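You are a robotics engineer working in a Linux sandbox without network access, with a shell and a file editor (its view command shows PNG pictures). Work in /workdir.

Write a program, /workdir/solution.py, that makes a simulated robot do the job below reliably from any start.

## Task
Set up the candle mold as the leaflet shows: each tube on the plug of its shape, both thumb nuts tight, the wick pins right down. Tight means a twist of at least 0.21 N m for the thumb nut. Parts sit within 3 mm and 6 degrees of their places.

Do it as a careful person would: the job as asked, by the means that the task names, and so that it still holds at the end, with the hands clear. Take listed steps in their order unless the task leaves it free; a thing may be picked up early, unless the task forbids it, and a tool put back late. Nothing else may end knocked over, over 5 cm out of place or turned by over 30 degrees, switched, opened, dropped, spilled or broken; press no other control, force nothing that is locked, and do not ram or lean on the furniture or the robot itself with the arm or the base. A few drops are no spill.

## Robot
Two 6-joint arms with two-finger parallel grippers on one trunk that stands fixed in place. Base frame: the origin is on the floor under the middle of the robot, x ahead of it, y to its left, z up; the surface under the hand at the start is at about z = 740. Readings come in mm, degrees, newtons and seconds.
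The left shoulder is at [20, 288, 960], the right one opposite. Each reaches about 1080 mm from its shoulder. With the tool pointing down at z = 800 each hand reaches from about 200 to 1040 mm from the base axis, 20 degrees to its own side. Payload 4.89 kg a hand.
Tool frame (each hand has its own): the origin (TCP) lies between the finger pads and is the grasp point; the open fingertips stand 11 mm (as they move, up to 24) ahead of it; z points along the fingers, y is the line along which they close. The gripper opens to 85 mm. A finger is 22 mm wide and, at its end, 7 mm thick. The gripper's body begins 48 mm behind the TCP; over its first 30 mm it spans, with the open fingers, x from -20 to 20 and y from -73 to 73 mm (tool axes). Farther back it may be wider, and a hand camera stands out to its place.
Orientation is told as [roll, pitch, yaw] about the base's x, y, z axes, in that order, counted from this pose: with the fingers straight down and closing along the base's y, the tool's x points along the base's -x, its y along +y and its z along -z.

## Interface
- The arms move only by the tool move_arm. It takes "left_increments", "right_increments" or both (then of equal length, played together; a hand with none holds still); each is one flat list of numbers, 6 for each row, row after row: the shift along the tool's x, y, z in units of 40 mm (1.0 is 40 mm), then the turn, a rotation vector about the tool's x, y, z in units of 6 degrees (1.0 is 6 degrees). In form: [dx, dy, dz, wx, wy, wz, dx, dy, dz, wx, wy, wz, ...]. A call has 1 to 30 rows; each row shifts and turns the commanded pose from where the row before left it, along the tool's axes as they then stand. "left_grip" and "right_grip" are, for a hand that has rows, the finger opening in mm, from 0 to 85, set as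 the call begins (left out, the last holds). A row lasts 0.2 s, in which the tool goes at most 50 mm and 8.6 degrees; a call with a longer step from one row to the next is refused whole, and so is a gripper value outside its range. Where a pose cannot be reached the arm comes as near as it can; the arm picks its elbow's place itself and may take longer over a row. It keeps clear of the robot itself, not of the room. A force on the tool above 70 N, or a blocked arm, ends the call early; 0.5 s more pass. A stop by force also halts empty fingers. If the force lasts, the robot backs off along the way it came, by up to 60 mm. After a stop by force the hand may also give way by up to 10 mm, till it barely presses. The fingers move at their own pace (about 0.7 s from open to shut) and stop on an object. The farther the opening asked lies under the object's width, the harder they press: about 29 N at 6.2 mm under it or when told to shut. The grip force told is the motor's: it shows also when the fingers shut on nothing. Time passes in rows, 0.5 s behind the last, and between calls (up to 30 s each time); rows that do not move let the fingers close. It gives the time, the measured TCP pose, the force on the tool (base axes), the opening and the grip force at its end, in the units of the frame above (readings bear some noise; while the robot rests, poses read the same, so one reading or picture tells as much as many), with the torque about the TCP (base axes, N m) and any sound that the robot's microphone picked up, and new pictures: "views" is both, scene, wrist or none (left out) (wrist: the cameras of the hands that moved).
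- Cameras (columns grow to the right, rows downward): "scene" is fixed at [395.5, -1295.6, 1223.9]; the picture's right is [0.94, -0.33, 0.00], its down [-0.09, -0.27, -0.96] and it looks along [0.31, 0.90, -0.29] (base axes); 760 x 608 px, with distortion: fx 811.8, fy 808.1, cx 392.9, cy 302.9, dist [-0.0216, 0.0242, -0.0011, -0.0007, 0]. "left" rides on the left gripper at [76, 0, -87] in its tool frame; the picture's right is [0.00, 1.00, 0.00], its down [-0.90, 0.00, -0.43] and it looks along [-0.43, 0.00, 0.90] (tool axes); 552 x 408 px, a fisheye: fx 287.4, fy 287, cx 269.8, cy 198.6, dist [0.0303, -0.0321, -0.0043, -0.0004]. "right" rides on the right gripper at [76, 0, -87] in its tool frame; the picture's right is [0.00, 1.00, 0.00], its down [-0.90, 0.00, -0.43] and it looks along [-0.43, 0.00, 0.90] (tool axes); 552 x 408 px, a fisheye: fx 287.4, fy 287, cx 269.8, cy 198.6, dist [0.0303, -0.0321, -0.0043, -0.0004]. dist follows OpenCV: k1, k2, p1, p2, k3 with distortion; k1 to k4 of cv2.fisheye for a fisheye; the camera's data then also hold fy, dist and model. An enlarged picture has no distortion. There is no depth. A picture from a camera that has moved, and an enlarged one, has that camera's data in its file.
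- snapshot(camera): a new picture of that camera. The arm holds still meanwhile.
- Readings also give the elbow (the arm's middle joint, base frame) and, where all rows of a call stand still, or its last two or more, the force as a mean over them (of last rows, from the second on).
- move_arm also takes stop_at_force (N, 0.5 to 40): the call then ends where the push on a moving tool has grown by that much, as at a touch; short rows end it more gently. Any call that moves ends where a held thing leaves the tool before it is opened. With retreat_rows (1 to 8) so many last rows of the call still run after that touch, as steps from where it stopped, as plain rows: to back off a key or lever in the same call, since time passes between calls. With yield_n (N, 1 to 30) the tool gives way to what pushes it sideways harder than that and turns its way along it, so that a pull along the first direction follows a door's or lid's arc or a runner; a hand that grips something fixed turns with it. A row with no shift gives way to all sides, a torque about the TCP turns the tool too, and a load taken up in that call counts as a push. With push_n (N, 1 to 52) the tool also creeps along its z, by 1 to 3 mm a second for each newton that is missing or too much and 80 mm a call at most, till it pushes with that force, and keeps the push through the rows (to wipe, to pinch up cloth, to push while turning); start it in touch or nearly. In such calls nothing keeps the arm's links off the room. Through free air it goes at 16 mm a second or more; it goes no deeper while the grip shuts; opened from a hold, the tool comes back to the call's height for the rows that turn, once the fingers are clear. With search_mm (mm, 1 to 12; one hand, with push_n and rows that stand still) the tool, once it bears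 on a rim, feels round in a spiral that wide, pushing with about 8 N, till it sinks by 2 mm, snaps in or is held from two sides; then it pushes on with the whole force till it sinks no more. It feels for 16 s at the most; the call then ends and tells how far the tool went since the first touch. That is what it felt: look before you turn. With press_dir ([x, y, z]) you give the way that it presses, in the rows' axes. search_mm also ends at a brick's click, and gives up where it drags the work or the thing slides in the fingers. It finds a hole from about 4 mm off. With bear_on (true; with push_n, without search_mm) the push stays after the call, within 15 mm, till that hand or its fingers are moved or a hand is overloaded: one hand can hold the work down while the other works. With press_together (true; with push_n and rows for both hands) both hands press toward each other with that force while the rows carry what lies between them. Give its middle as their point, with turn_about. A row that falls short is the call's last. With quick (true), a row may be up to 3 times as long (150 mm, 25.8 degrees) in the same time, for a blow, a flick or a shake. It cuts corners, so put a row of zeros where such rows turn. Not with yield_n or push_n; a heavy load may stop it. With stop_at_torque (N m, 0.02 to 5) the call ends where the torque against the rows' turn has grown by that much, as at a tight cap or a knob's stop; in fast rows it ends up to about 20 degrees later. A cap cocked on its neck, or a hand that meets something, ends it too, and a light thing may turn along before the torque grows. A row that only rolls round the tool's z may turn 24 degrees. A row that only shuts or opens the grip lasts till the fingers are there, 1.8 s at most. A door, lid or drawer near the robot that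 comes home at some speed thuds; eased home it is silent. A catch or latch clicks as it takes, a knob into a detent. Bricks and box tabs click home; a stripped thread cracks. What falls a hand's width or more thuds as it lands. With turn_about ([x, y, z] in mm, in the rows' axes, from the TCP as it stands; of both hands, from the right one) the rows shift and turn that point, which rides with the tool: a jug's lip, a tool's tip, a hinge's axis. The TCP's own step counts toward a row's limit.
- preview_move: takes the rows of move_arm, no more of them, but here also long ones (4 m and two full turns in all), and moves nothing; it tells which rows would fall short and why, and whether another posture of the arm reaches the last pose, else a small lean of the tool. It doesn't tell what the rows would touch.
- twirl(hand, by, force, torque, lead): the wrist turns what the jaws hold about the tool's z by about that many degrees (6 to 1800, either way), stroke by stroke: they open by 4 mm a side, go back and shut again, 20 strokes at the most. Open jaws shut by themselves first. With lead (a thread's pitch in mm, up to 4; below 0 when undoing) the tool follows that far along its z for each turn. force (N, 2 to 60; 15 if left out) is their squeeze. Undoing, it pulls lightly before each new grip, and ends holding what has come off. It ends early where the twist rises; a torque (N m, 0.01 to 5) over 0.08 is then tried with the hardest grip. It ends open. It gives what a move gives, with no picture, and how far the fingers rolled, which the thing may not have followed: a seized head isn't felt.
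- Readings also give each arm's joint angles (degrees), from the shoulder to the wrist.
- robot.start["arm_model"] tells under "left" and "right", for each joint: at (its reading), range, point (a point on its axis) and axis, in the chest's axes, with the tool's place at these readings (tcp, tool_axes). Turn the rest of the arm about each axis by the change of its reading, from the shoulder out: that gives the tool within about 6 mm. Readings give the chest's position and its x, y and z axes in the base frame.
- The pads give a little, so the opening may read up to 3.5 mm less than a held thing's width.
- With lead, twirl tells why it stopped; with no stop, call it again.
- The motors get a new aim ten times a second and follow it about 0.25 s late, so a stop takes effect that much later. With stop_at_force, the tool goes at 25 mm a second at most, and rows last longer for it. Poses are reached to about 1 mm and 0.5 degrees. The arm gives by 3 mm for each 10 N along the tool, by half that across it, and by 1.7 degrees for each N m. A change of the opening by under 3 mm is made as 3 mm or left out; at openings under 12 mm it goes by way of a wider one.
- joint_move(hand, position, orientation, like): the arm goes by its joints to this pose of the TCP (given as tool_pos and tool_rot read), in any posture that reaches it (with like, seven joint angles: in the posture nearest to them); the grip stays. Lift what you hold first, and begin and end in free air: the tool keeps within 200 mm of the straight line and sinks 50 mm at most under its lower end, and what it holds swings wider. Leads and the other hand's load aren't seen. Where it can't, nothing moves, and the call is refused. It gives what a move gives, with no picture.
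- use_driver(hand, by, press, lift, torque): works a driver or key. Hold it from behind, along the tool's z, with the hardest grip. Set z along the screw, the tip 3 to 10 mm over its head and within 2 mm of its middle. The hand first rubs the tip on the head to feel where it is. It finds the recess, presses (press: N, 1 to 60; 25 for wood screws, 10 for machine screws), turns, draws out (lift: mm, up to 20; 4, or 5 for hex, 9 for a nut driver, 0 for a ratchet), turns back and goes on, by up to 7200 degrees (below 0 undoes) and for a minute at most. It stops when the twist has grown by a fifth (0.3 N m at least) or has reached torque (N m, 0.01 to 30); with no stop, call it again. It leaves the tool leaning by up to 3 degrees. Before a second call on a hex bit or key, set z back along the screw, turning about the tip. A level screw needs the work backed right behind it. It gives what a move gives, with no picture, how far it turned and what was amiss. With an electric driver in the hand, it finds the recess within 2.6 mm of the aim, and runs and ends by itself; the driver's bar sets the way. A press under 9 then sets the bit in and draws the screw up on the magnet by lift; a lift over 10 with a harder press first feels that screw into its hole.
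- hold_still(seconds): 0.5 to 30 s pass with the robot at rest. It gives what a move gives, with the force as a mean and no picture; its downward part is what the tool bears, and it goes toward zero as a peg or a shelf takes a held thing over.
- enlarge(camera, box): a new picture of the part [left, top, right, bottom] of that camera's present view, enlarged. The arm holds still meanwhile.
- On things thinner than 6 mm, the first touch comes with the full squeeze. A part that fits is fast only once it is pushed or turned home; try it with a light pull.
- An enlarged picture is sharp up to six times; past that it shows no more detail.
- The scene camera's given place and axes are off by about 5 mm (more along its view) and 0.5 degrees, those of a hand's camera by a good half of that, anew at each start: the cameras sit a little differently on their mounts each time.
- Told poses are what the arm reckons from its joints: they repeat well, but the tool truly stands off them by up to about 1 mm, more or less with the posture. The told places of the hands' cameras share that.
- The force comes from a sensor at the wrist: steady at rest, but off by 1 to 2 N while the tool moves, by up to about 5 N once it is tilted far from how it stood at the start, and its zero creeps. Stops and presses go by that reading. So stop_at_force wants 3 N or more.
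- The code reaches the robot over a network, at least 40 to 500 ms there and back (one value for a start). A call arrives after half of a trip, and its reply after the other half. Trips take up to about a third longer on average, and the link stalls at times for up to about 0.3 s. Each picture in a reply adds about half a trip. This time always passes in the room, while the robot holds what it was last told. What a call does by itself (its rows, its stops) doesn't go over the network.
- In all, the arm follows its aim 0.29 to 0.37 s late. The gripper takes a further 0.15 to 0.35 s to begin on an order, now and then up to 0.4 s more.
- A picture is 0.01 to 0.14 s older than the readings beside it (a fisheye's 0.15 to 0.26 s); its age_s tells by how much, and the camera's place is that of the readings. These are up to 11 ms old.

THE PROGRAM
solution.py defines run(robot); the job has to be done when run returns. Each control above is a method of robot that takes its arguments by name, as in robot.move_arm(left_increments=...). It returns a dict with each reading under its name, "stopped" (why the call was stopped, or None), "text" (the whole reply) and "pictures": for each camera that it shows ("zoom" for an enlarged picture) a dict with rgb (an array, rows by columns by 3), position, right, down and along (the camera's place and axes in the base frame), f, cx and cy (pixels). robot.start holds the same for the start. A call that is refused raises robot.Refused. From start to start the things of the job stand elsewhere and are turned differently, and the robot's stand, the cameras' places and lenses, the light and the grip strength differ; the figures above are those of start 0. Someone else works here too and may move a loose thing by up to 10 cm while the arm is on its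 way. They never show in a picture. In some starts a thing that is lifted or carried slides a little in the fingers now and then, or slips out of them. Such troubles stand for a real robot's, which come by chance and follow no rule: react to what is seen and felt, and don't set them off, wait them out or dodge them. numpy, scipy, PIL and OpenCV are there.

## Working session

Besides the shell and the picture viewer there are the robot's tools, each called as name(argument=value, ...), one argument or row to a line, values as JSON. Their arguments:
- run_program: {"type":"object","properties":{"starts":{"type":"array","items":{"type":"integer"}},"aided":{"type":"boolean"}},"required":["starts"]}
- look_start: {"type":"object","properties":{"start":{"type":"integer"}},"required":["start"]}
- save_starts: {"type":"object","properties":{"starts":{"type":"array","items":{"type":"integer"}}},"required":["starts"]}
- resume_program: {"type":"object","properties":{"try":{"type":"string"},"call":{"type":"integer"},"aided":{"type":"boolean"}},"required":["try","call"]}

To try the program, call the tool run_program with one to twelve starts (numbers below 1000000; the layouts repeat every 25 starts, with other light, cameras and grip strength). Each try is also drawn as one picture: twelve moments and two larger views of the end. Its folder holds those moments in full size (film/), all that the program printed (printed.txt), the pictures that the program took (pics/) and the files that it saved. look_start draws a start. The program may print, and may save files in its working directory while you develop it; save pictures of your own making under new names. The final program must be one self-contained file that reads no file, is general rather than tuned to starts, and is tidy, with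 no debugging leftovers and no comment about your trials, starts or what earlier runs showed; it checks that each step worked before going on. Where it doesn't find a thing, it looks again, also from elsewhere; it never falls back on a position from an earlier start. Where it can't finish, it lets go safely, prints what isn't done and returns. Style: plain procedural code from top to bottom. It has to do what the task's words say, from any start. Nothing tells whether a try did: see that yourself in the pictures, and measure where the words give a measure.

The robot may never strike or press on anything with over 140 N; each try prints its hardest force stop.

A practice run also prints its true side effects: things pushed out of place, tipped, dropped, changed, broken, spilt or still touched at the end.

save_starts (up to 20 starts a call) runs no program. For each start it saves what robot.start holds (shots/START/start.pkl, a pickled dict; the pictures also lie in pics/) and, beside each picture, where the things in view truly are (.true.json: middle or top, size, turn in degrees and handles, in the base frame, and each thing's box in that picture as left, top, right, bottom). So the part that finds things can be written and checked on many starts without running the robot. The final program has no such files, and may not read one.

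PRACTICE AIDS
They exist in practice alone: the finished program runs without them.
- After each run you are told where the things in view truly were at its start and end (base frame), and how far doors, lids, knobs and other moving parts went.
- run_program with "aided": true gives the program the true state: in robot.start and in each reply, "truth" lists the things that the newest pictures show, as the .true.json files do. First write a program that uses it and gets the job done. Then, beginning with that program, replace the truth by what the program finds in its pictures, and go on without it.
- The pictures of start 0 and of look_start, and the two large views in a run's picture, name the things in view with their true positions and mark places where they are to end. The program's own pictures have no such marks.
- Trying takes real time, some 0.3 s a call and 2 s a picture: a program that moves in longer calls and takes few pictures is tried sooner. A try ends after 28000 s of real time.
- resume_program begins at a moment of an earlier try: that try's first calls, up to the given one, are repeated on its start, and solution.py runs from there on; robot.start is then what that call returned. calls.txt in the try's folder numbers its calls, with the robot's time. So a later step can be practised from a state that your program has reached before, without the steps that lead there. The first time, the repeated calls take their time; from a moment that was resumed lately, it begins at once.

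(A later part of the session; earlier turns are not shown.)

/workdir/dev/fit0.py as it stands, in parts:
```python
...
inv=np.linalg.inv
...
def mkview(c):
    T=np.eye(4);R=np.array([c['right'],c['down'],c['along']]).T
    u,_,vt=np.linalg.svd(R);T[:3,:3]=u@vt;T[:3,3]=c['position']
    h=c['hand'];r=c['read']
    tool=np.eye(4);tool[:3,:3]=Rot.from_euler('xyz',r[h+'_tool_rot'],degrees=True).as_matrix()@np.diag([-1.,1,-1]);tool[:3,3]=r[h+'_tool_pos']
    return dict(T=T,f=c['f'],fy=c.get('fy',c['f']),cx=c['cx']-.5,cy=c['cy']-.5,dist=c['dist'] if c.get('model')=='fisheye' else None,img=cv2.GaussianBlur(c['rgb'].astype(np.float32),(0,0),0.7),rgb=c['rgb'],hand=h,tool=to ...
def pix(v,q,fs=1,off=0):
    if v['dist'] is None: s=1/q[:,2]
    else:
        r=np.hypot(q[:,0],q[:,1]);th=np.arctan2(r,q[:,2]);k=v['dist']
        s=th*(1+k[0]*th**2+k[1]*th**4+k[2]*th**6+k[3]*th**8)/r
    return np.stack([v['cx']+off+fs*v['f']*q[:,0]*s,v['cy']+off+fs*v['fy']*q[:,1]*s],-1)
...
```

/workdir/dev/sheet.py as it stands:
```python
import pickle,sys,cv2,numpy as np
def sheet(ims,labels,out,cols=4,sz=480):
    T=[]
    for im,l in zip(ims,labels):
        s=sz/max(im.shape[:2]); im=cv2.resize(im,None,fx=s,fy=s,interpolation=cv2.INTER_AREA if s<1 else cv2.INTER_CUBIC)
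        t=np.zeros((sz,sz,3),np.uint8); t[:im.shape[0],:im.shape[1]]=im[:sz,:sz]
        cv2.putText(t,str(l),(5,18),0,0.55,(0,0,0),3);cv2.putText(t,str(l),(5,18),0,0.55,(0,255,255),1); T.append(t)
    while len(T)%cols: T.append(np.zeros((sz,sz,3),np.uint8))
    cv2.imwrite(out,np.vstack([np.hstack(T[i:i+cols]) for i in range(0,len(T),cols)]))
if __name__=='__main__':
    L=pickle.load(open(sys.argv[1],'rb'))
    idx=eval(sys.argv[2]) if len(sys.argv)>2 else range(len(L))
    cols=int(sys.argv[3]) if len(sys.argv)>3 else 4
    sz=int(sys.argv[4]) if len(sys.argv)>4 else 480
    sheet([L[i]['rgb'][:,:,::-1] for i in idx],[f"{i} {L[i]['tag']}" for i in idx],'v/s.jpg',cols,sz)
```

View /workdir/v/s.jpg

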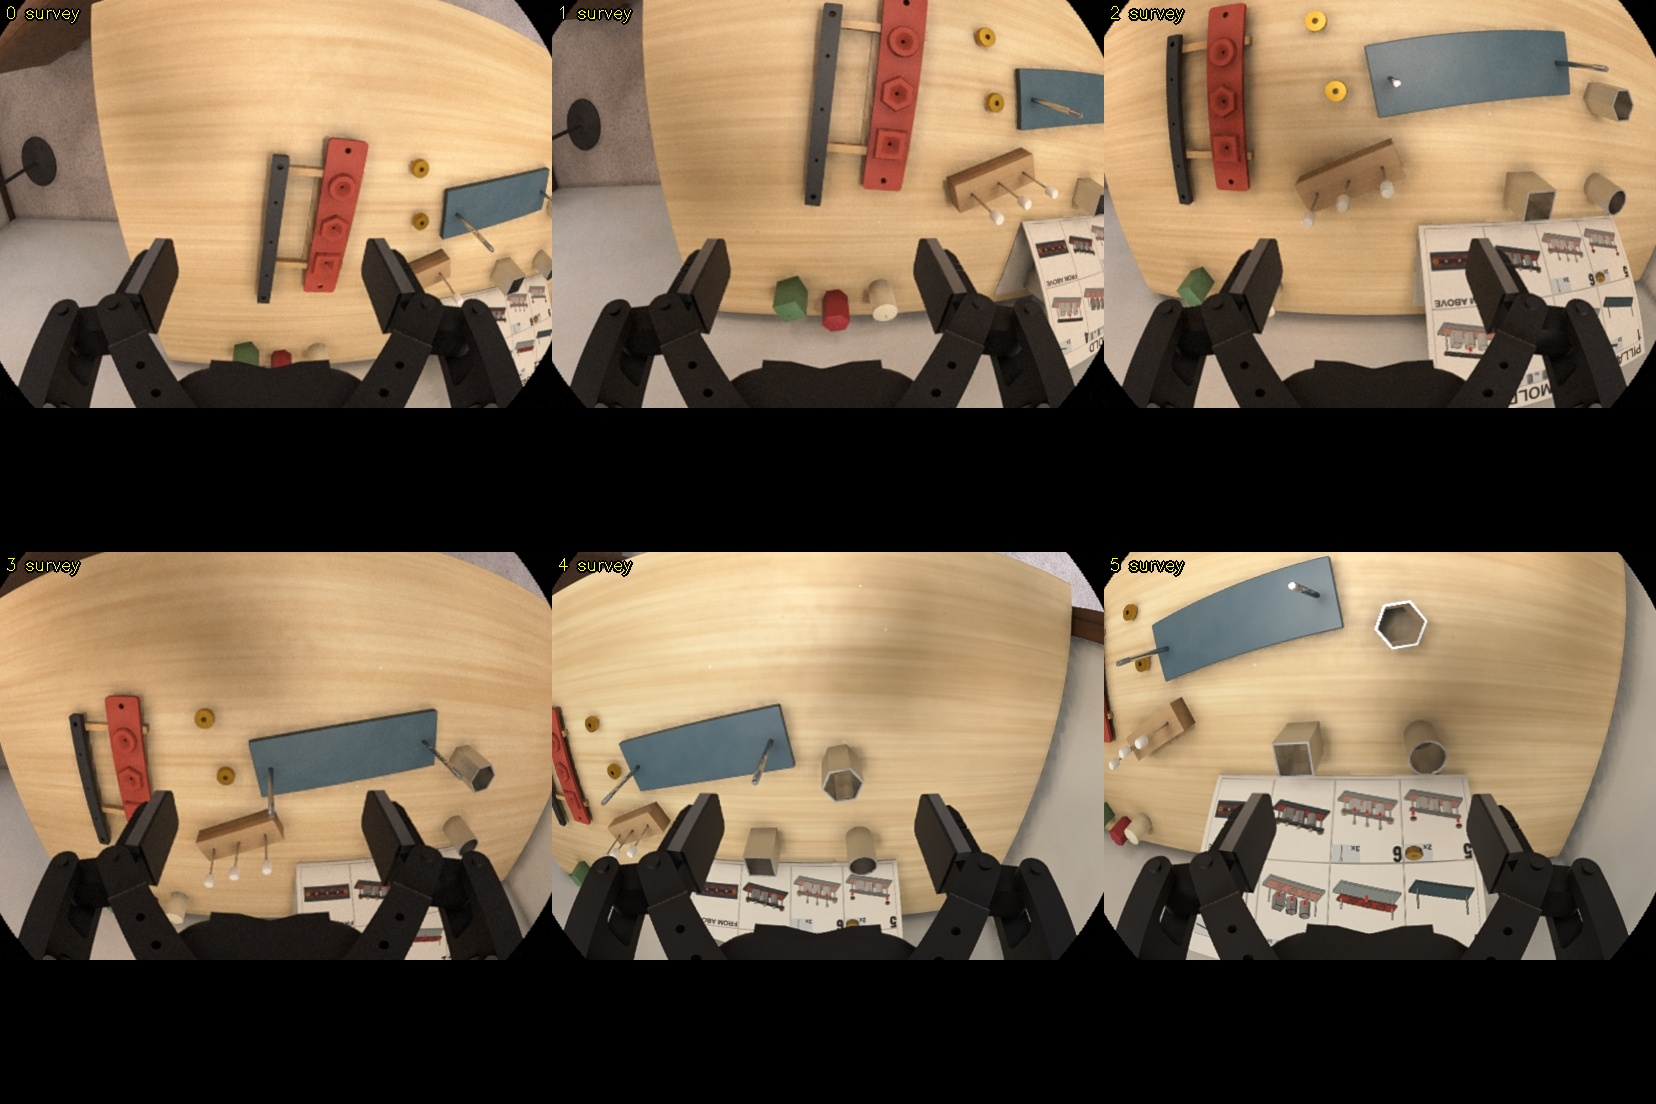

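```bash
cd /workdir && mkdir -p src && cat > src/10_head.py <<'E'
"""Set up the pillar candle mold: seal, three tubes, clamp bar, two thumb nuts, three wick pins.

Every part is found in the hand cameras' pictures, measured again once it is in the fingers, and
put in place with guarded moves.  Lengths are in mm, angles in degrees, poses are 4 x 4 matrices.
A part's frame has its origin in the middle of its underside and z along its axis.
"""
from types import SimpleNamespace

import cv2
import numpy as np
from numpy.linalg import inv, norm
from scipy.spatial.transform import Rotation

TABLE = 740.0
HANDS = ("right", "left")

E
cat > src/20_geom.py <<'E'

# ---------------------------------------------------------------- geometry

def frame(shift=(0, 0, 0), turn=(0, 0, 0)):
    """The pose with this position and this rotation vector."""
    pose = np.eye(4)
    pose[:3, :3] = cv2.Rodrigues(np.radians(np.asarray(turn, float)))[0]
    pose[:3, 3] = shift
    return pose


def turn_of(pose):
    return Rotation.from_matrix(pose[:3, :3]).as_rotvec(degrees=True)


def apply(pose, points):
    return np.asarray(points, float) @ pose[:3, :3].T + pose[:3, 3]


def unit(vectors):
    return vectors / (norm(vectors, axis=-1, keepdims=True) + 1e-12)


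def standing(x, y, z, yaw=0.0):
    return frame((x, y, z), (0, 0, yaw))


def pointing_down(x, y, z, yaw=0.0):
    return standing(x, y, z, yaw) @ frame(turn=(0, 180, 0))


def raised(pose, height):
    return frame((0, 0, height)) @ pose


def yaw_of(pose):
    return np.degrees(np.arctan2(pose[1, 0], pose[0, 0]))


def lean_of(pose):
    """The angle between a frame's z axis and the vertical line."""
    return np.degrees(np.arccos(min(1.0, abs(pose[2, 2]))))


def wrap(angle):
    return (angle + 180) % 360 - 180


def box(pose, low, high):
    """A solid block: its middle's pose and its half sizes."""
    low, high = np.asarray(low, float), np.asarray(high, float)
    return pose @ frame((low + high) / 2), (high - low) / 2


def distance_to(block, points):
    """Signed distance of points from a block."""
    beyond = np.abs(apply(inv(block[0]), points)) - block[1]
    return norm(np.maximum(beyond, 0), axis=-1) + np.minimum(beyond.max(axis=-1), 0)


def hidden_by(blocks, eye, points):
    hidden = np.zeros(len(points), bool)
    for pose, half in blocks:
        local = inv(pose)
        start = apply(local, eye)
        ray = apply(local, points) - start + 1e-9
        a, b = (-half - start) / ray, (half - start) / ray
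        enter, leave = np.minimum(a, b).max(axis=1), np.maximum(a, b).min(axis=1)
        hidden |= (enter < leave) & (enter < 1) & (leave > 0)
    return hidden


def fingertip(gap):
    """How far the fingertips stand ahead of the TCP."""
    return float(np.interp(gap, (0, 15, 29, 50, 58, 70, 85), (24, 24.2, 23.7, 21.2, 19.5, 16.3, 11)))


def gripper_blocks(tool, gap):
    """The parts of the gripper that can stand in the hand camera's view."""
    half, tip = gap / 2, fingertip(gap)
    blocks = [box(tool, (-22, -70, -120), (22, 70, -44))]
    for side in (tool, tool @ frame(turn=(0, 0, 180))):
        blocks.append(box(side, (-12.5, half - 1, -60), (12.5, half + 15, tip + 1.5)))
        blocks.append(box(side, (-22, half - 12, -90), (22, half + 38, tip - 35)))
    return blocks

E
cat > dev/data.py <<'E'
import json,pickle,glob,numpy as np,sys,os
np.set_printoptions(suppress=True,linewidth=200,precision=2)
AB={'mold base':'base','mold seal':'seal','clamp bar':'bar','parts rest':'rest','thumb nut':'nut','wick pin':'pin','hexagonal mold tube':'hex','round mold tube':'round','square mold tube':'square'}
def truth(s):
    seen={}
    for c in('scene','left','right'):
        for t in json.load(open(f'/workdir/shots/{s%25}/pics/000_{c}.true.json'))['things']:
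            t['kind']=AB.get(t['name'],t['name']); seen[(t['name'],tuple(t['centre']))]=t
    return list(seen.values())
def survey(s):
    return pickle.load(open(glob.glob(f'/workdir/runs/00[67]_start{s}/log.pkl')[0],'rb'))
STARTS=[s for s in range(25) if s!=12]
def load(g):
    src=''.join(open(f).read() for f in sorted(glob.glob('/workdir/src/*.py')))
    open('/tmp/built.py','w').write(src)
    exec(compile(src,'/tmp/built.py','exec'),g)
E
python3 - <<'E'
import sys;sys.path.insert(0,'dev')
from data import *
from fit0 import mkview,pix,hidden
load(globals())
F={}
for s in STARTS:
    T=truth(s)
    for c in survey(s):
        v=mkview(c);im=cv2.GaussianBlur(c['rgb'].astype(np.float32),(0,0),.6)
        def samp(P):
            P=np.asarray(P,float);q=apply(inv(v['T']),P);u=pix(v,q)
            ok=(u[:,0]>3)&(u[:,0]<548)&(u[:,1]>3)&(u[:,1]<404)&~hidden(v,P,v['T'][:3,3])&(np.hypot(u[:,0]-270,u[:,1]-199)<265)
            u=u[ok].round().astype(int);return im[u[:,1],u[:,0]]
        g=np.stack(np.meshgrid(np.arange(550,960,10),np.arange(-600,380,10),[740]),-1).reshape(-1,3)
        f=lambda c:np.stack([np.log((c[:,0]+5)/(c[:,1]+5)),np.log((c[:,2]+5)/(c[:,1]+5)),np.log(c[:,1]+5)],1)
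        W=f(samp(g));w=np.median(W,0);F.setdefault('woodabs',[]).append(w[None]);F.setdefault('wood',[]).append(W-w)
        for t in T:
            k=t['kind'];P=standing(*t['centre'][:2],t['foot_top_z'][1],t['yaw'])
            pts={'base':[(x,y,-116) for x in(-90,0,90) for y in(-30,30)],'seal':[(x,y,-9) for x in(-105,-35,35,105) for y in(-18,18)],'bar':[(x,0,0) for x in(-100,-35,35,100)],'nut':[(9,0,0),(-9,0,0),(0,9,0),(0,-9,0)],'pin':[(0,0,-5)]}.get(k)
            if pts and t['tilt']<3: F.setdefault(k,[]).append(f(samp(apply(P,pts)))-w)
for k,a in F.items():
    a=np.vstack(a);print(k,len(a),*[np.percentile(a[:,i],[2,10,50,90,98]) for i in range(3)])
E
```

```text
woodabs 144 [0.09 0.13 0.16 0.19 0.21] [-0.32 -0.31 -0.29 -0.27 -0.25] [5.03 5.1  5.23 5.33 5.41]
wood 359581 [-0.33 -0.11  0.    0.06  0.65] [-0.13 -0.06  0.    0.2   0.33] [-1.11 -0.57  0.    0.15  0.23]
base 646 [-0.35 -0.34 -0.3  -0.24 -0.21] [0.27 0.29 0.32 0.33 0.34] [-0.59 -0.54 -0.46 -0.23 -0.12]
seal 651 [0.5  0.56 0.64 0.71 0.74] [-0.03  0.01  0.06  0.1   0.12] [-1.05 -0.97 -0.83 -0.69 -0.58]
bar 285 [-0.13 -0.12 -0.1  -0.06  0.  ] [0.02 0.18 0.22 0.24 0.26] [-1.28 -1.22 -1.1  -0.77 -0.43]
pin 253 [-0.16 -0.14 -0.1  -0.06 -0.01] [0.07 0.13 0.17 0.21 0.24] [-0.1   0.01  0.19  0.32  0.36]
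nut 920 [-0.16 -0.04  0.15  0.21  0.3 ] [-1.06 -0.92 -0.77 -0.19  0.12] [-1.06 -0.65 -0.4   0.18  0.39]/workdir/dev/fit0.py:69: RuntimeWarning: divide by zero encountered in divide
  a=(np.array(lo)-e)/(q-e);b=(np.array(hi)-e)/(q-e)
```

```bash
cd /workdir && python3 - <<'E'
import pickle
for r in('004','005'):
    L=pickle.load(open(f'runs/{r}_start0/log.pkl','rb'));print(r,[(i,c['tag']) for i,c in enumerate(L)])
E
python3 dev/sheet.py runs/004_start0/log.pkl "range(1,len(L),2)" 4 400
```

```text
004 [(0, 'seal'), (1, 'seal-125'), (2, 'seal-70'), (3, 'seal0'), (4, 'seal70'), (5, 'seal125'), (6, 'sealall'), (7, 'bar'), (8, 'bar-125'), (9, 'bar-70'), (10, 'bar0'), (11, 'bar70'), (12, 'bar125'), (13, 'nut'), (14, 'nut1'), (15, 'nut2'), (16, 'pins'), (17, 'pins'), (18, 'pinhead'), (19, 'pinhole'), (20, 'base'), (21, 'stud'), (22, 'studfoot'), (23, 'tubes'), (24, 'hex'), (25, 'round'), (26, 'square')]
005 [(0, 'grip85'), (1, 'gripown85'), (2, 'grip58'), (3, 'gripown58'), (4, 'grip50'), (5, 'gripown50'), (6, 'grip29'), (7, 'gripown29'), (8, 'grip15'), (9, 'gripown15'), (10, 'grip0'), (11, 'gripown0'), (12, 'gripside'), (13, 'sealF'), (14, 'sealZ'), (15, 'sealZ'), (16, 'sealF'), (17, 'sealZ'), (18, 'sealZ'), (19, 'sealF'), (20, 'sealZ'), (21, 'sealZ'), (22, 'sealF'), (23, 'sealZ'), (24, 'sealZ'), (25, 'sealF'), (26, 'sealZ'), (27, 'sealZ'), (28, 'sealF'), (29, 'sealZ'), (30, 'sealZ'), (31, 'sealF'), (32, 'sealZ'), (33, 'sealZ'), (34, 'sealF'), (35, 'sealZ'), (36, 'sealZ'), (37, 'sealF'), (38, 'sealZ'), (39, 'sealZ'), (40, 'sealF'), (41, 'sealZ'), (42, 'sealZ'), (43, 'baseF'), (44, 'baseZ'), (45, 'baseZ'), (46, 'baseF'), (47, 'baseZ'), (48, 'baseZ'), (49, 'baseF'), (50, 'baseZ'), (51, 'baseZ'), (52, 'baseF'), (53, 'baseZ'), (54, 'baseZ'), (55, 'baseF'), (56, 'baseZ'), (57, 'baseZ'),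 (58, 'baseF'), (59, 'baseZ'), (60, 'baseZ'), (61, 'baseF'), (62, 'baseZ'), (63, 'baseZ'), (64, 'baseF'), (65, 'baseZ'), (66, 'baseZ'), (67, 'baseF'), (68, 'baseZ'), (69, 'baseZ'), (70, 'baseF'), (71, 'baseZ'), (72, 'baseZ')]
```

View /workdir/v/s.jpg

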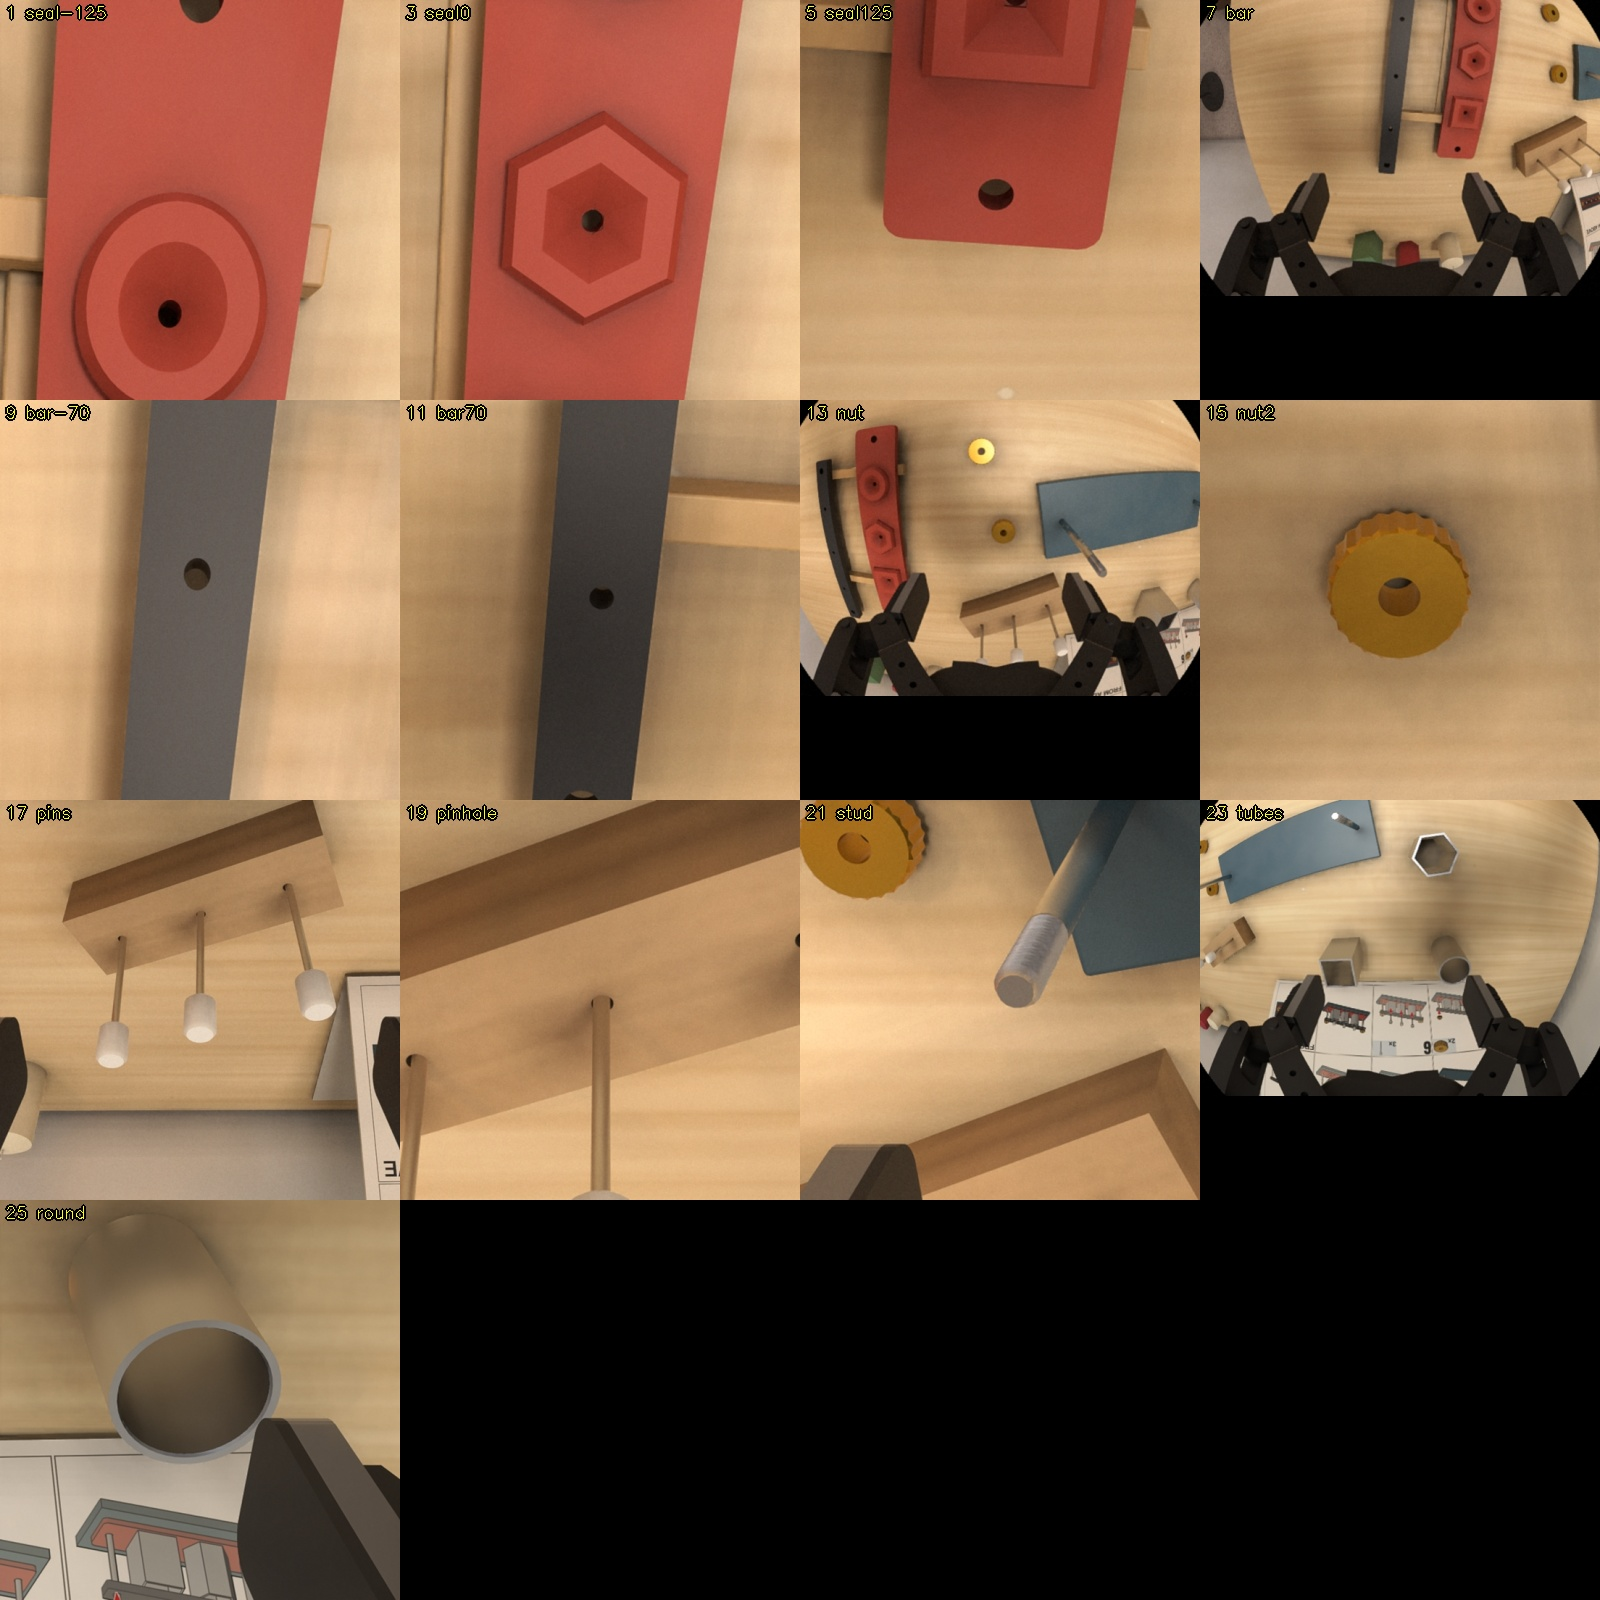

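```bash
cd /workdir && cat > src/30_parts.py <<'E'

# ---------------------------------------------------------------- the parts

STUD_X, STUD_TOP, BASE_TOP = 125.0, 131.0, 15.0
SEAL_PLATE, SEAL_TOP = 7.0, 16.0
TUBE_HEIGHT, BAR_HEIGHT, NUT_HEIGHT, PIN_LENGTH, PIN_HEAD = 75.0, 12.0, 16.0, 112.0, 21.0
PLUG_X = {"round": -70.0, "hex": 0.0, "square": 70.0}
SIDES = {"round": 0, "hex": 6, "square": 4}
TUBES = tuple(PLUG_X)

# Colour steps from the inside of an edge to its outside; only their sign is used.
ANY, LIGHT, DARK = (0, 0, 0), (1, 1, 1), (-1, -1, -1)
RED, BLUE, GREY, BRASS = (1, -1.25, 0), (-1, 0, 1.3), (-0.5, 0.3, 1), (0.65, 0, -1)
UP = np.array([0.0, 0.0, 1.0])


def rim(sides, apothem, x, z, count):
    """Points round a level circle or polygon, with their directions along and outward."""
    if sides:
        angle = np.repeat(np.arange(sides), count // sides) * 2 * np.pi / sides + np.pi / 2
        along = np.tile(np.linspace(-0.85, 0.85, count // sides), sides) * np.tan(np.pi / sides)
    else:
        angle, along = np.arange(count) * 2 * np.pi / count, np.zeros(count)
    outward = np.stack([np.cos(angle), np.sin(angle), 0 * angle], axis=1)
    tangent = np.cross(UP, outward)
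    return apothem * (outward + along[:, None] * tangent) + (x, 0, z), tangent, outward


def facing(edge, eye, toward=True):
    """The stretch of a rim whose wall faces the eye, or faces away from it."""
    keep = (np.sum((eye - edge[0]) * edge[2], axis=1) > 0) == toward
    return tuple(column[keep] for column in edge)


def flanks(sides, apothem, x, low, high, eye, count):
    """The two upright lines that bound a rod or a prism as the eye sees it."""
    offset = eye[:2] - (x, 0)
    bearing, distance = np.arctan2(offset[1], offset[0]), norm(offset)
    radius = apothem / np.cos(np.pi / sides) if sides else apothem
    if distance < radius * 1.2:
        return np.zeros((3, 0, 3))
    angle = bearing + np.array([-1, 1]) * np.arccos(radius / distance)
    if sides:
        corners = (np.arange(sides) + 0.5) * 2 * np.pi / sides + np.pi / 2
        spread = np.sin(corners - bearing) / (distance - radius * np.cos(corners - bearing))
        angle = corners[[spread.argmin(), spread.argmax()]]
    angle = np.repeat(angle, count)
    outward = np.stack([np.cos(angle), np.sin(angle), 0 * angle], axis=1)
    height = np.tile(np.linspace(low, high, count), 2)
    return radius * outward + (x, 0, 0) + height[:, None] * UP, np.tile(UP, (2 * count, 1)), outward


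def plate(length, width, corner, low, high, eye):
    """The silhouette of a flat oblong plate."""
    edges = []
    for outward, away, half in (((1, 0, 0), length, width), ((-1, 0, 0), length, width),
                                ((0, 1, 0), width, length), ((0, -1, 0), width, length)):
        outward, away, half = np.array(outward, float), away / 2, half / 2 - corner - 1
        tangent = np.cross(UP, outward)
        along = np.linspace(-half, half, int(10 + half / 3))[:, None]
        points = outward * away + along * tangent + UP * (low if eye @ outward > away else high)
        edges.append((points, tangent + 0 * along, outward + 0 * along))
    return tuple(np.vstack(column) for column in zip(*edges))


def outline(kind, eye):
    """A part's visible edges in its own frame: points, tangents, outward directions, colour steps."""
    if kind == "base":
        edges = [(plate(299.4, 99.4, 3, 1, BASE_TOP, eye), BLUE)]
        for x in (-STUD_X, STUD_X):
            edges.append((rim(0, 3.0, x, STUD_TOP, 20), ANY))
            edges.append((flanks(0, 4.0, x, STUD_TOP - 20, STUD_TOP - 3, eye, 10), ANY))
    elif kind == "seal":
        edges = [(plate(280, 58, 6, 0, SEAL_PLATE, eye), RED)]
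        edges += [(rim(0, 4.6, x, SEAL_PLATE, 16), ANY) for x in (-STUD_X, STUD_X)]
        for tube, x in PLUG_X.items():
            edges.append((rim(SIDES[tube], 19.0, x, SEAL_TOP, 48), LIGHT))
            edges.append((rim(SIDES[tube], 12.0, x, SEAL_TOP, 36), DARK))
    elif kind == "bar":
        edges = [(plate(280, 24, 3, 0, BAR_HEIGHT, eye), DARK)]
        edges += [(rim(0, 4.6, x, BAR_HEIGHT, 20), ANY) for x in (-STUD_X, STUD_X)]
        edges += [(rim(0, 2.7, x, BAR_HEIGHT, 16), ANY) for x in PLUG_X.values()]
    elif kind == "nut":
        edges = [(rim(0, 14.1, 0, NUT_HEIGHT, 48), ANY), (rim(0, 4.3, 0, NUT_HEIGHT, 24), ANY),
                 (facing(rim(0, 14.3, 0, 0, 48), eye), BRASS)]
    elif kind == "pin":
        neck = PIN_LENGTH - PIN_HEAD
        edges = [(facing(rim(0, 7.5, 0, PIN_LENGTH - 1.5, 32), eye, False), GREY),
                 (facing(rim(0, 7.5, 0, neck + 1, 32), eye), GREY),
                 (flanks(0, 7.5, 0, neck + 2, PIN_LENGTH - 3, eye, 8), GREY),
                 (flanks(0, 2.0, 0, 34, neck - 20, eye, 12), ANY)]
    else:
        sides = SIDES[kind]
        edges = [(rim(sides, 25.0, 0, TUBE_HEIGHT, 72), GREY),
                 (rim(sides, 22.5, 0, TUBE_HEIGHT, 72), np.negative(GREY)),
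                 (flanks(sides, 25.0, 0, 3, TUBE_HEIGHT - 6, eye, 10), ANY),
                 (facing(rim(sides, 25.0, 0, 0, 36), eye), ANY)]
    columns = [np.vstack([edge[i] for edge, _ in edges]) for i in range(3)]
    return (*columns, np.vstack([np.tile(step, (len(edge[0]), 1)) for edge, step in edges]))


def solids(kind, pose):
    """Blocks that enclose a part."""
    if kind == "base":
        return [box(pose, (-150, -50, 0), (150, 50, BASE_TOP))] + [
            box(pose, (x - 4, -4, 0), (x + 4, 4, STUD_TOP)) for x in (-STUD_X, STUD_X)]
    if kind == "seal":
        return [box(pose, (-140, -29, 0), (140, 29, SEAL_PLATE)),
                box(pose, (-92, -22, 0), (92, 22, SEAL_TOP))]
    if kind == "pin":
        return [box(pose, (-2, -2, 0), (2, 2, PIN_LENGTH)),
                box(pose, (-7.5, -7.5, PIN_LENGTH - PIN_HEAD), (7.5, 7.5, PIN_LENGTH))]
    x, y, z = {"bar": (140, 12, BAR_HEIGHT), "nut": (14, 14, NUT_HEIGHT),
               "hex": (28, 25, TUBE_HEIGHT)}.get(kind, (25, 25, TUBE_HEIGHT))
    return [box(pose, (-x, -y, 0), (x, y, z))]

E
cat > src/40_vision.py <<'E'

# ---------------------------------------------------------------- pictures

def make_view(picture, tool, gap, mount):
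    """A picture with all that is needed to project into it.  mount corrects the camera's told place."""
    told = np.eye(4)
    left, _, right = np.linalg.svd(np.array([picture[axis] for axis in ("right", "down", "along")]).T)
    told[:3, :3], told[:3, 3] = left @ right, picture["position"]
    return SimpleNamespace(
        image=cv2.GaussianBlur(np.asarray(picture["rgb"], np.float32), (0, 0), 0.7),
        camera=tool @ mount @ inv(tool) @ told, tool=tool, screens=gripper_blocks(tool, gap),
        focal=np.array([picture["f"], picture.get("fy", picture["f"])]),
        centre=np.array([picture["cx"], picture["cy"]]) - 0.5,
        fisheye=picture["dist"] if picture.get("model") == "fisheye" else None)


def project(view, points):
    """Pixels of points; those far off the camera's axis land outside the picture."""
    local = apply(inv(view.camera), points)
    radius = np.hypot(local[..., 0], local[..., 1]) + 1e-9
    angle = np.arctan2(radius, local[..., 2])
    if view.fisheye is None:
        spread = np.tan(np.minimum(angle, 1.5))
    else:
        spread = angle * (1 + sum(k * angle ** (2 * i + 2) for i, k in enumerate(view.fisheye)))
    spread = np.where(angle < 0.95, spread, 10.0)
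    return view.centre + view.focal * local[..., :2] * (spread / radius)[..., None]


def in_sight(view, points, margin=2, screens=()):
    pixels = project(view, points)
    inside = np.all((pixels > margin) & (pixels < np.array(view.image.shape[1::-1]) - 1 - margin), axis=1)
    inside[inside] = ~hidden_by([*view.screens, *screens], view.camera[:3, 3], points[inside])
    return inside


def sample(image, pixels):
    pixels = pixels.astype(np.float32)
    return cv2.remap(image, pixels[..., 0], pixels[..., 1], cv2.INTER_LINEAR, borderMode=cv2.BORDER_REPLICATE)


def find_edges(view, kind, pose, reach, screens):
    """For each visible edge point of a part: how far off, across the line of sight, the picture shows it."""
    eye = view.camera[:3, 3]
    points, tangent, outward, step = outline(kind, apply(inv(pose), eye))
    points, tangent, outward = apply(pose, points), tangent @ pose[:3, :3].T, outward @ pose[:3, :3].T
    grain = norm(points - eye, axis=1) / view.focal[0]
    span = int(np.clip(reach / np.median(grain), 1, 60)) + 3
    seen = in_sight(view, points, 4, screens)
    if not seen.any():
        return None
    points, tangent, outward, step, grain = (a[seen] for a in (points, tangent, outward, step, grain))
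    across = unit(np.cross(points - eye, tangent))
    across *= np.sign(np.sum(across * outward, axis=1))[:, None]
    origin = project(view, points)
    sideways = project(view, points + across * grain[:, None]) - origin
    lengthways = unit(project(view, points + tangent * grain[:, None]) - origin)
    places = np.arange(-span, span + 0.1, 0.5)
    line = origin[:, None] + places[:, None] * sideways[:, None]
    profile = sum(sample(view.image, line + shift * lengthways[:, None]) for shift in (-1.5, 0, 1.5)) / 3
    change, places = profile[:, :-4] - profile[:, 4:], places[2:-2]
    strength = norm(change, axis=2)
    before, middle, after = strength[:, :-2], strength[:, 1:-1], strength[:, 2:]
    peak = (middle >= before) & (middle > after) & (middle > 7)
    peak &= np.einsum("ijk,ik->ij", change[:, 1:-1], step) >= 0
    merit = peak * np.sqrt(np.minimum(middle, 60)) * np.exp(-(places[1:-1] / span) ** 2)
    pick = np.arange(len(points)), merit.argmax(axis=1)
    bend = np.minimum(before[pick] - 2 * middle[pick] + after[pick], -1e-6)
    offset = places[1:-1][pick[1]] + np.clip(0.25 * (before[pick] - after[pick]) / bend, -0.25, 0.25)
    return SimpleNamespace(points=points, across=across, grain=grain, offset=offset * grain,
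                           clarity=peak[pick] * np.minimum(middle[pick] / 25, 1))


def motion_terms(edges, about):
    """How the edge points' offsets change as the part shifts along and turns about a frame's axes."""
    turning = np.radians(np.cross(edges.points - about[:3, 3], edges.across))
    return np.hstack([edges.across @ about[:3, :3], turning @ about[:3, :3]])


def fit(kind, guess, views, slack, reach, about=None, screens=(), mount_slack=None):
    """Fit a part's outline to the pictures.

    slack tells how far the guess may be off along and about the axes of the frame `about`.  With
    mount_slack the camera's place on the hand is fitted too.  The result holds the pose, the share
    of the visible outline that was matched, and the mount's correction.
    """
    about = guess if about is None else about
    slack = np.concatenate([slack, np.full(6, 1e-6) if mount_slack is None else mount_slack])
    change, pose, mount = np.zeros(12), guess, np.eye(4)
    share, support = 0.0, 0.0
    for reach in [max(reach * 0.6 ** i, 0.6) for i in range(7)]:
        terms, found = [], []
        for view in views:
            view = SimpleNamespace(**vars(view))
            view.camera = view.tool @ mount @ inv(view.tool) @ view.camera
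            edges = find_edges(view, kind, pose, reach, screens)
            if edges is not None:
                found.append(edges)
                terms.append(np.hstack([motion_terms(edges, about), -motion_terms(edges, view.tool)]))
        if not found:
            break
        terms = np.vstack(terms)
        offset, grain, clarity = (np.concatenate([vars(edges)[key] for edges in found])
                                  for key in ("offset", "grain", "clarity"))
        noise = 0.1 + 0.5 * grain
        step = np.zeros(12)
        for _ in range(8):
            miss = offset - terms @ step
            weight = 0.2 * clarity / noise ** 2 / (1 + (miss / np.maximum(reach / 3, noise)) ** 2) ** 2
            weighted = terms.T * weight
            step = np.linalg.solve(weighted @ terms + np.diag(slack ** -2), weighted @ offset - change / slack ** 2)
        change += step
        pose = about @ frame(change[:3], change[3:6]) @ inv(about) @ guess
        mount = frame(change[6:9], change[9:])
        matched = (clarity > 0) * np.sqrt(clarity) * np.exp(-(miss / (1.5 * noise)) ** 2)
        share, support = matched.mean(), matched.sum()
    return SimpleNamespace(pose=pose, share=share, support=support, mount=mount)


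# ---------------------------------------------------------------- finding parts on the table

CELL = 2.0
WORK_AREA = np.array([[500.0, -800.0], [1100.0, 460.0]])


def ramp(values, start, end):
    return np.clip((values - start) / (end - start), 0, 1)


def likeness(view, kind):
    """How much each pixel looks like a part, by its colour against the table's."""
    red, green, blue = np.log(view.image + 5).transpose(2, 0, 1)
    red, blue = red - green, blue - green
    wood = (red > 0.04) & (red < 0.3) & (blue < -0.15) & (blue > -0.45) & (green > 4.5)
    if not wood.any():
        return np.zeros_like(red)
    red, green, blue = (channel - np.median(channel[wood]) for channel in (red, green, blue))
    if kind == "base":
        return ramp(blue - red, 0.35, 0.5)
    if kind == "seal":
        return ramp(red, 0.25, 0.45)
    if kind == "bar":
        return ramp(-green, 0.2, 0.6) * ramp(blue - red, 0.05, 0.2) * ramp(red, -0.25, -0.18)
    if kind == "nut":
        glare = ramp(green, 0.12, 0.25) * ramp(-red, 0.03, 0.1) * ramp(blue, 0.1, 0)
        return np.maximum(ramp(-blue, 0.15, 0.45), glare)
    if kind == "pin":
        return ramp(blue - red, 0.08, 0.22) * ramp(green, -0.35, -0.1)
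    return ramp(-green, 0.1, 0.9) * ramp(abs(blue - red), 0.5, 0.3)


def plan_view(views, kind, height, area):
    """The views' likeness to a part, merged on a level plane."""
    grid = np.stack(np.meshgrid(np.arange(*area[:, 0], CELL), np.arange(*area[:, 1], CELL), [height]), -1)
    grid = grid[:, :, 0]
    total, weights = 0.0, 1e-3
    for view in views:
        steepness = unit(view.camera[:3, 3] - grid)[..., 2] ** 4
        weight = steepness * in_sight(view, grid.reshape(-1, 3)).reshape(steepness.shape)
        total = total + weight * sample(likeness(view, kind), project(view, grid))
        weights = weights + weight
    return (total / weights).astype(np.float32)


def footprint(length, width, yaw):
    """A filter that answers to an oblong (or, with no length, round) patch with a free border."""
    reach = np.ceil((np.hypot(length, width) / 2 + 10) / CELL)
    x, y = np.meshgrid(*[np.arange(-reach, reach + 1) * CELL] * 2)
    cos, sin = np.cos(np.radians(yaw)), np.sin(np.radians(yaw))
    beyond = np.hypot(x, y) - width / 2
    if length:
        beyond = np.maximum(abs(x * cos + y * sin) - length / 2, abs(y * cos - x * sin) - width / 2)
    inner, border = beyond < 0, (beyond > 3) & (beyond < 10)
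    return (inner / inner.sum() - border / border.sum()).astype(np.float32)


def candidates(views, kind, area, count):
    """Rough poses of the patches that look most like a part standing on the table."""
    length, width, top, foot = {"base": (300, 100, 12, 0), "seal": (280, 58, 15, 9), "bar": (280, 26, 18, 9),
                                "nut": (0, 28, 12, 0), "pin": (0, 15, 110, 6)}.get(kind, (0, 46, 75, 0))
    plan = plan_view(views, kind, TABLE + top, area)
    yaws = np.arange(0, 180, 3) if length else [0]
    scores = np.array([cv2.filter2D(plan, -1, footprint(length, width, yaw), borderType=cv2.BORDER_CONSTANT)
                       for yaw in yaws])
    best, poses = scores.max(axis=0), []
    while len(poses) < count and best.max() > 0.12:
        row, column = np.unravel_index(best.argmax(), best.shape)
        x, y = area[0] + CELL * np.array([column, row])
        poses.append(standing(x, y, TABLE + foot, yaws[scores[:, row, column].argmax()]))
        cv2.circle(best, (int(column), int(row)), int((width * 0.6 + 12) / CELL), 0, -1)
    return poses

E
cat > dev/t_cand.py <<'E'
import sys,time;sys.path.insert(0,'dev')
from data import *
load(globals())
def toolof(r,h):
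    T=np.eye(4);T[:3,:3]=Rotation.from_euler('xyz',r[h+'_tool_rot'],degrees=True).as_matrix()@np.diag([-1.,1,-1]);T[:3,3]=r[h+'_tool_pos'];return T
def V(c): return make_view(c,toolof(c['read'],c['hand']),c['read'][c['hand']+'_finger_gap'],np.eye(4))
if __name__=='__main__':
  for s in STARTS:
    T=truth(s);views=[V(c) for c in survey(s)];out=[];t0=time.time()
    for k in('base','seal','bar','nut','pin','round'):
        C=candidates(views,k,WORK_AREA,8)
        for t in T:
            if t['kind']==k or(k=='round' and t['kind'] in TUBES):
                d=[norm(c[:2,3]-t['centre'][:2]) for c in C] or [999];i=int(np.argmin(d))
                out.append(f"{t['kind'][:3]}{i}:{d[i]:.0f}")
    print(s,*out,f'{time.time()-t0:.1f}s')
E
python3 dev/t_cand.py
```

```text
0 bas0:3 sea0:1 bar0:1 nut0:1 nut1:2 pin0:1 pin3:1 pin1:2 rou1:1 hex3:0 squ0:3 4.4s
1 bas0:5 sea0:4 bar0:3 nut0:3 nut1:4 pin1:1 pin0:50 pin0:3 rou2:3 hex1:3 squ4:5 4.3s
2 bas0:2 sea0:4 bar0:6 nut0:2 nut1:1 pin0:4 pin1:1 pin1:48 rou7:3 hex2:1 squ1:3 4.2s
3 bas0:4 sea0:3 bar0:7 nut0:3 nut1:4 pin4:3 pin2:4 pin0:1 rou1:4 hex5:2 squ2:4 4.1s
4 bas0:4 sea0:3 bar0:1 nut0:1 nut1:2 pin2:5 pin4:4 pin0:4 rou0:7 hex2:5 squ4:4 4.0s
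5 bas0:2 sea0:7 bar0:7 nut1:7 nut0:6 pin1:5 pin2:4 pin7:5 rou2:3 hex6:2 squ5:2 4.0s
6 bas0:4 sea0:3 bar0:4 nut0:3 nut1:2 pin2:6 pin1:2 pin0:3 rou3:6 hex5:4 squ0:4 4.2s
7 bas0:0 sea0:4 bar0:5 nut1:2 nut0:1 pin2:52 pin2:2 pin0:2 rou0:4 hex6:1 squ2:1 4.0s
8 bas0:1 sea0:4 bar0:13 nut0:4 nut2:1 pin1:6 pin0:6 pin2:5 rou0:4 hex2:4 squ3:1 4.1s
9 bas0:2 sea0:12 bar0:6 nut0:5 nut1:5 pin1:4 pin3:4 pin0:5 rou0:1 hex2:1 squ3:0 4.0s
10 bas0:3 sea0:1 bar0:6 nut0:3 nut1:3 pin1:2 pin0:4 pin2:1 rou1:4 hex7:4 squ4:5 4.4s
11 bas0:1 sea0:6 bar0:5 nut0:3 nut1:1 pin1:2 pin0:1 pin3:4 rou0:1 hex4:4 squ3:4 4.2s
13 bas0:2 sea0:4 bar0:4 nut0:3 nut1:2 pin0:1 pin1:0 pin2:1 rou6:0 hex2:4 squ0:3 4.4s
14 bas0:1 sea0:3 bar0:2 nut0:3 nut1:3 pin0:2 pin3:3 pin3:51 rou0:3 hex4:2 squ1:2 4.2s
15 bas0:3 sea0:4 bar0:6 nut0:3 nut1:4 pin0:2 pin4:2 pin1:1 rou1:2 hex6:5 squ2:5 4.0s
16 bas0:2 sea0:3 bar0:6 nut1:2 nut0:2 pin1:50 pin1:1 pin0:4 rou1:1 hex3:2 squ0:3 4.1s
17 bas0:2 sea0:3 bar0:4 nut0:4 nut1:1 pin3:47 pin3:5 pin3:53 rou0:2 hex2:2 squ7:1 4.0s
18 bas0:2 sea0:2 bar0:5 nut1:2 nut0:2 pin6:1 pin1:49 pin1:1 rou1:2 hex3:4 squ2:3 4.1s
19 bas0:2 sea0:1 bar0:1 nut0:2 nut1:1 pin2:2 pin1:1 pin0:4 rou0:4 hex3:1 squ1:5 3.9s
20 bas0:4 sea0:8 bar0:6 nut1:4 nut0:5 pin2:6 pin0:5 pin1:6 rou5:3 hex4:2 squ1:1 4.1s
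21 bas0:2 sea0:3 bar0:2 nut0:1 nut1:1 pin2:3 pin0:3 pin1:4 rou0:7 hex3:124 squ3:5 4.0s
22 bas0:4 sea0:4 bar0:3 nut1:3 nut0:3 pin5:4 pin1:2 pin0:4 rou1:2 hex0:4 squ4:4 4.2s
23 bas0:2 sea0:4 bar0:5 nut1:3 nut0:3 pin0:2 pin2:4 pin1:1 rou5:1 hex2:4 squ0:3 4.6s
24 bas0:3 sea0:6 bar0:4 nut1:1 nut0:1 pin4:3 pin3:2 pin3:51 rou5:4 hex6:2 squ1:4 4.5s
```

```bash
cd /workdir && cat > /tmp/a.py <<'E'
import sys;sys.path.insert(0,'dev')
from t_cand import *
rows=[]
for s in(17,21,2):
    views=[V(c) for c in survey(s)];A=np.array([[600.,-400],[1060,400]])
    p=plan_view(views,'pin',850,A);t=plan_view(views,'round',815,A)
    r=[cv2.cvtColor((a*255).astype(np.uint8),cv2.COLOR_GRAY2BGR) for a in(p,t)]
    grid=np.stack(np.meshgrid(np.arange(*A[:,0],CELL),np.arange(*A[:,1],CELL),[850]),-1)[:,:,0]
    for i in(1,2,3,4,5): r.append(np.clip(sample(views[i].image,project(views[i],grid)),0,255).astype(np.uint8)[:,:,::-1])
    rows.append(np.hstack(r))
cv2.imwrite('v/s.jpg',np.vstack(rows))
E
python3 /tmp/a.py
```

```text
(no output)
```

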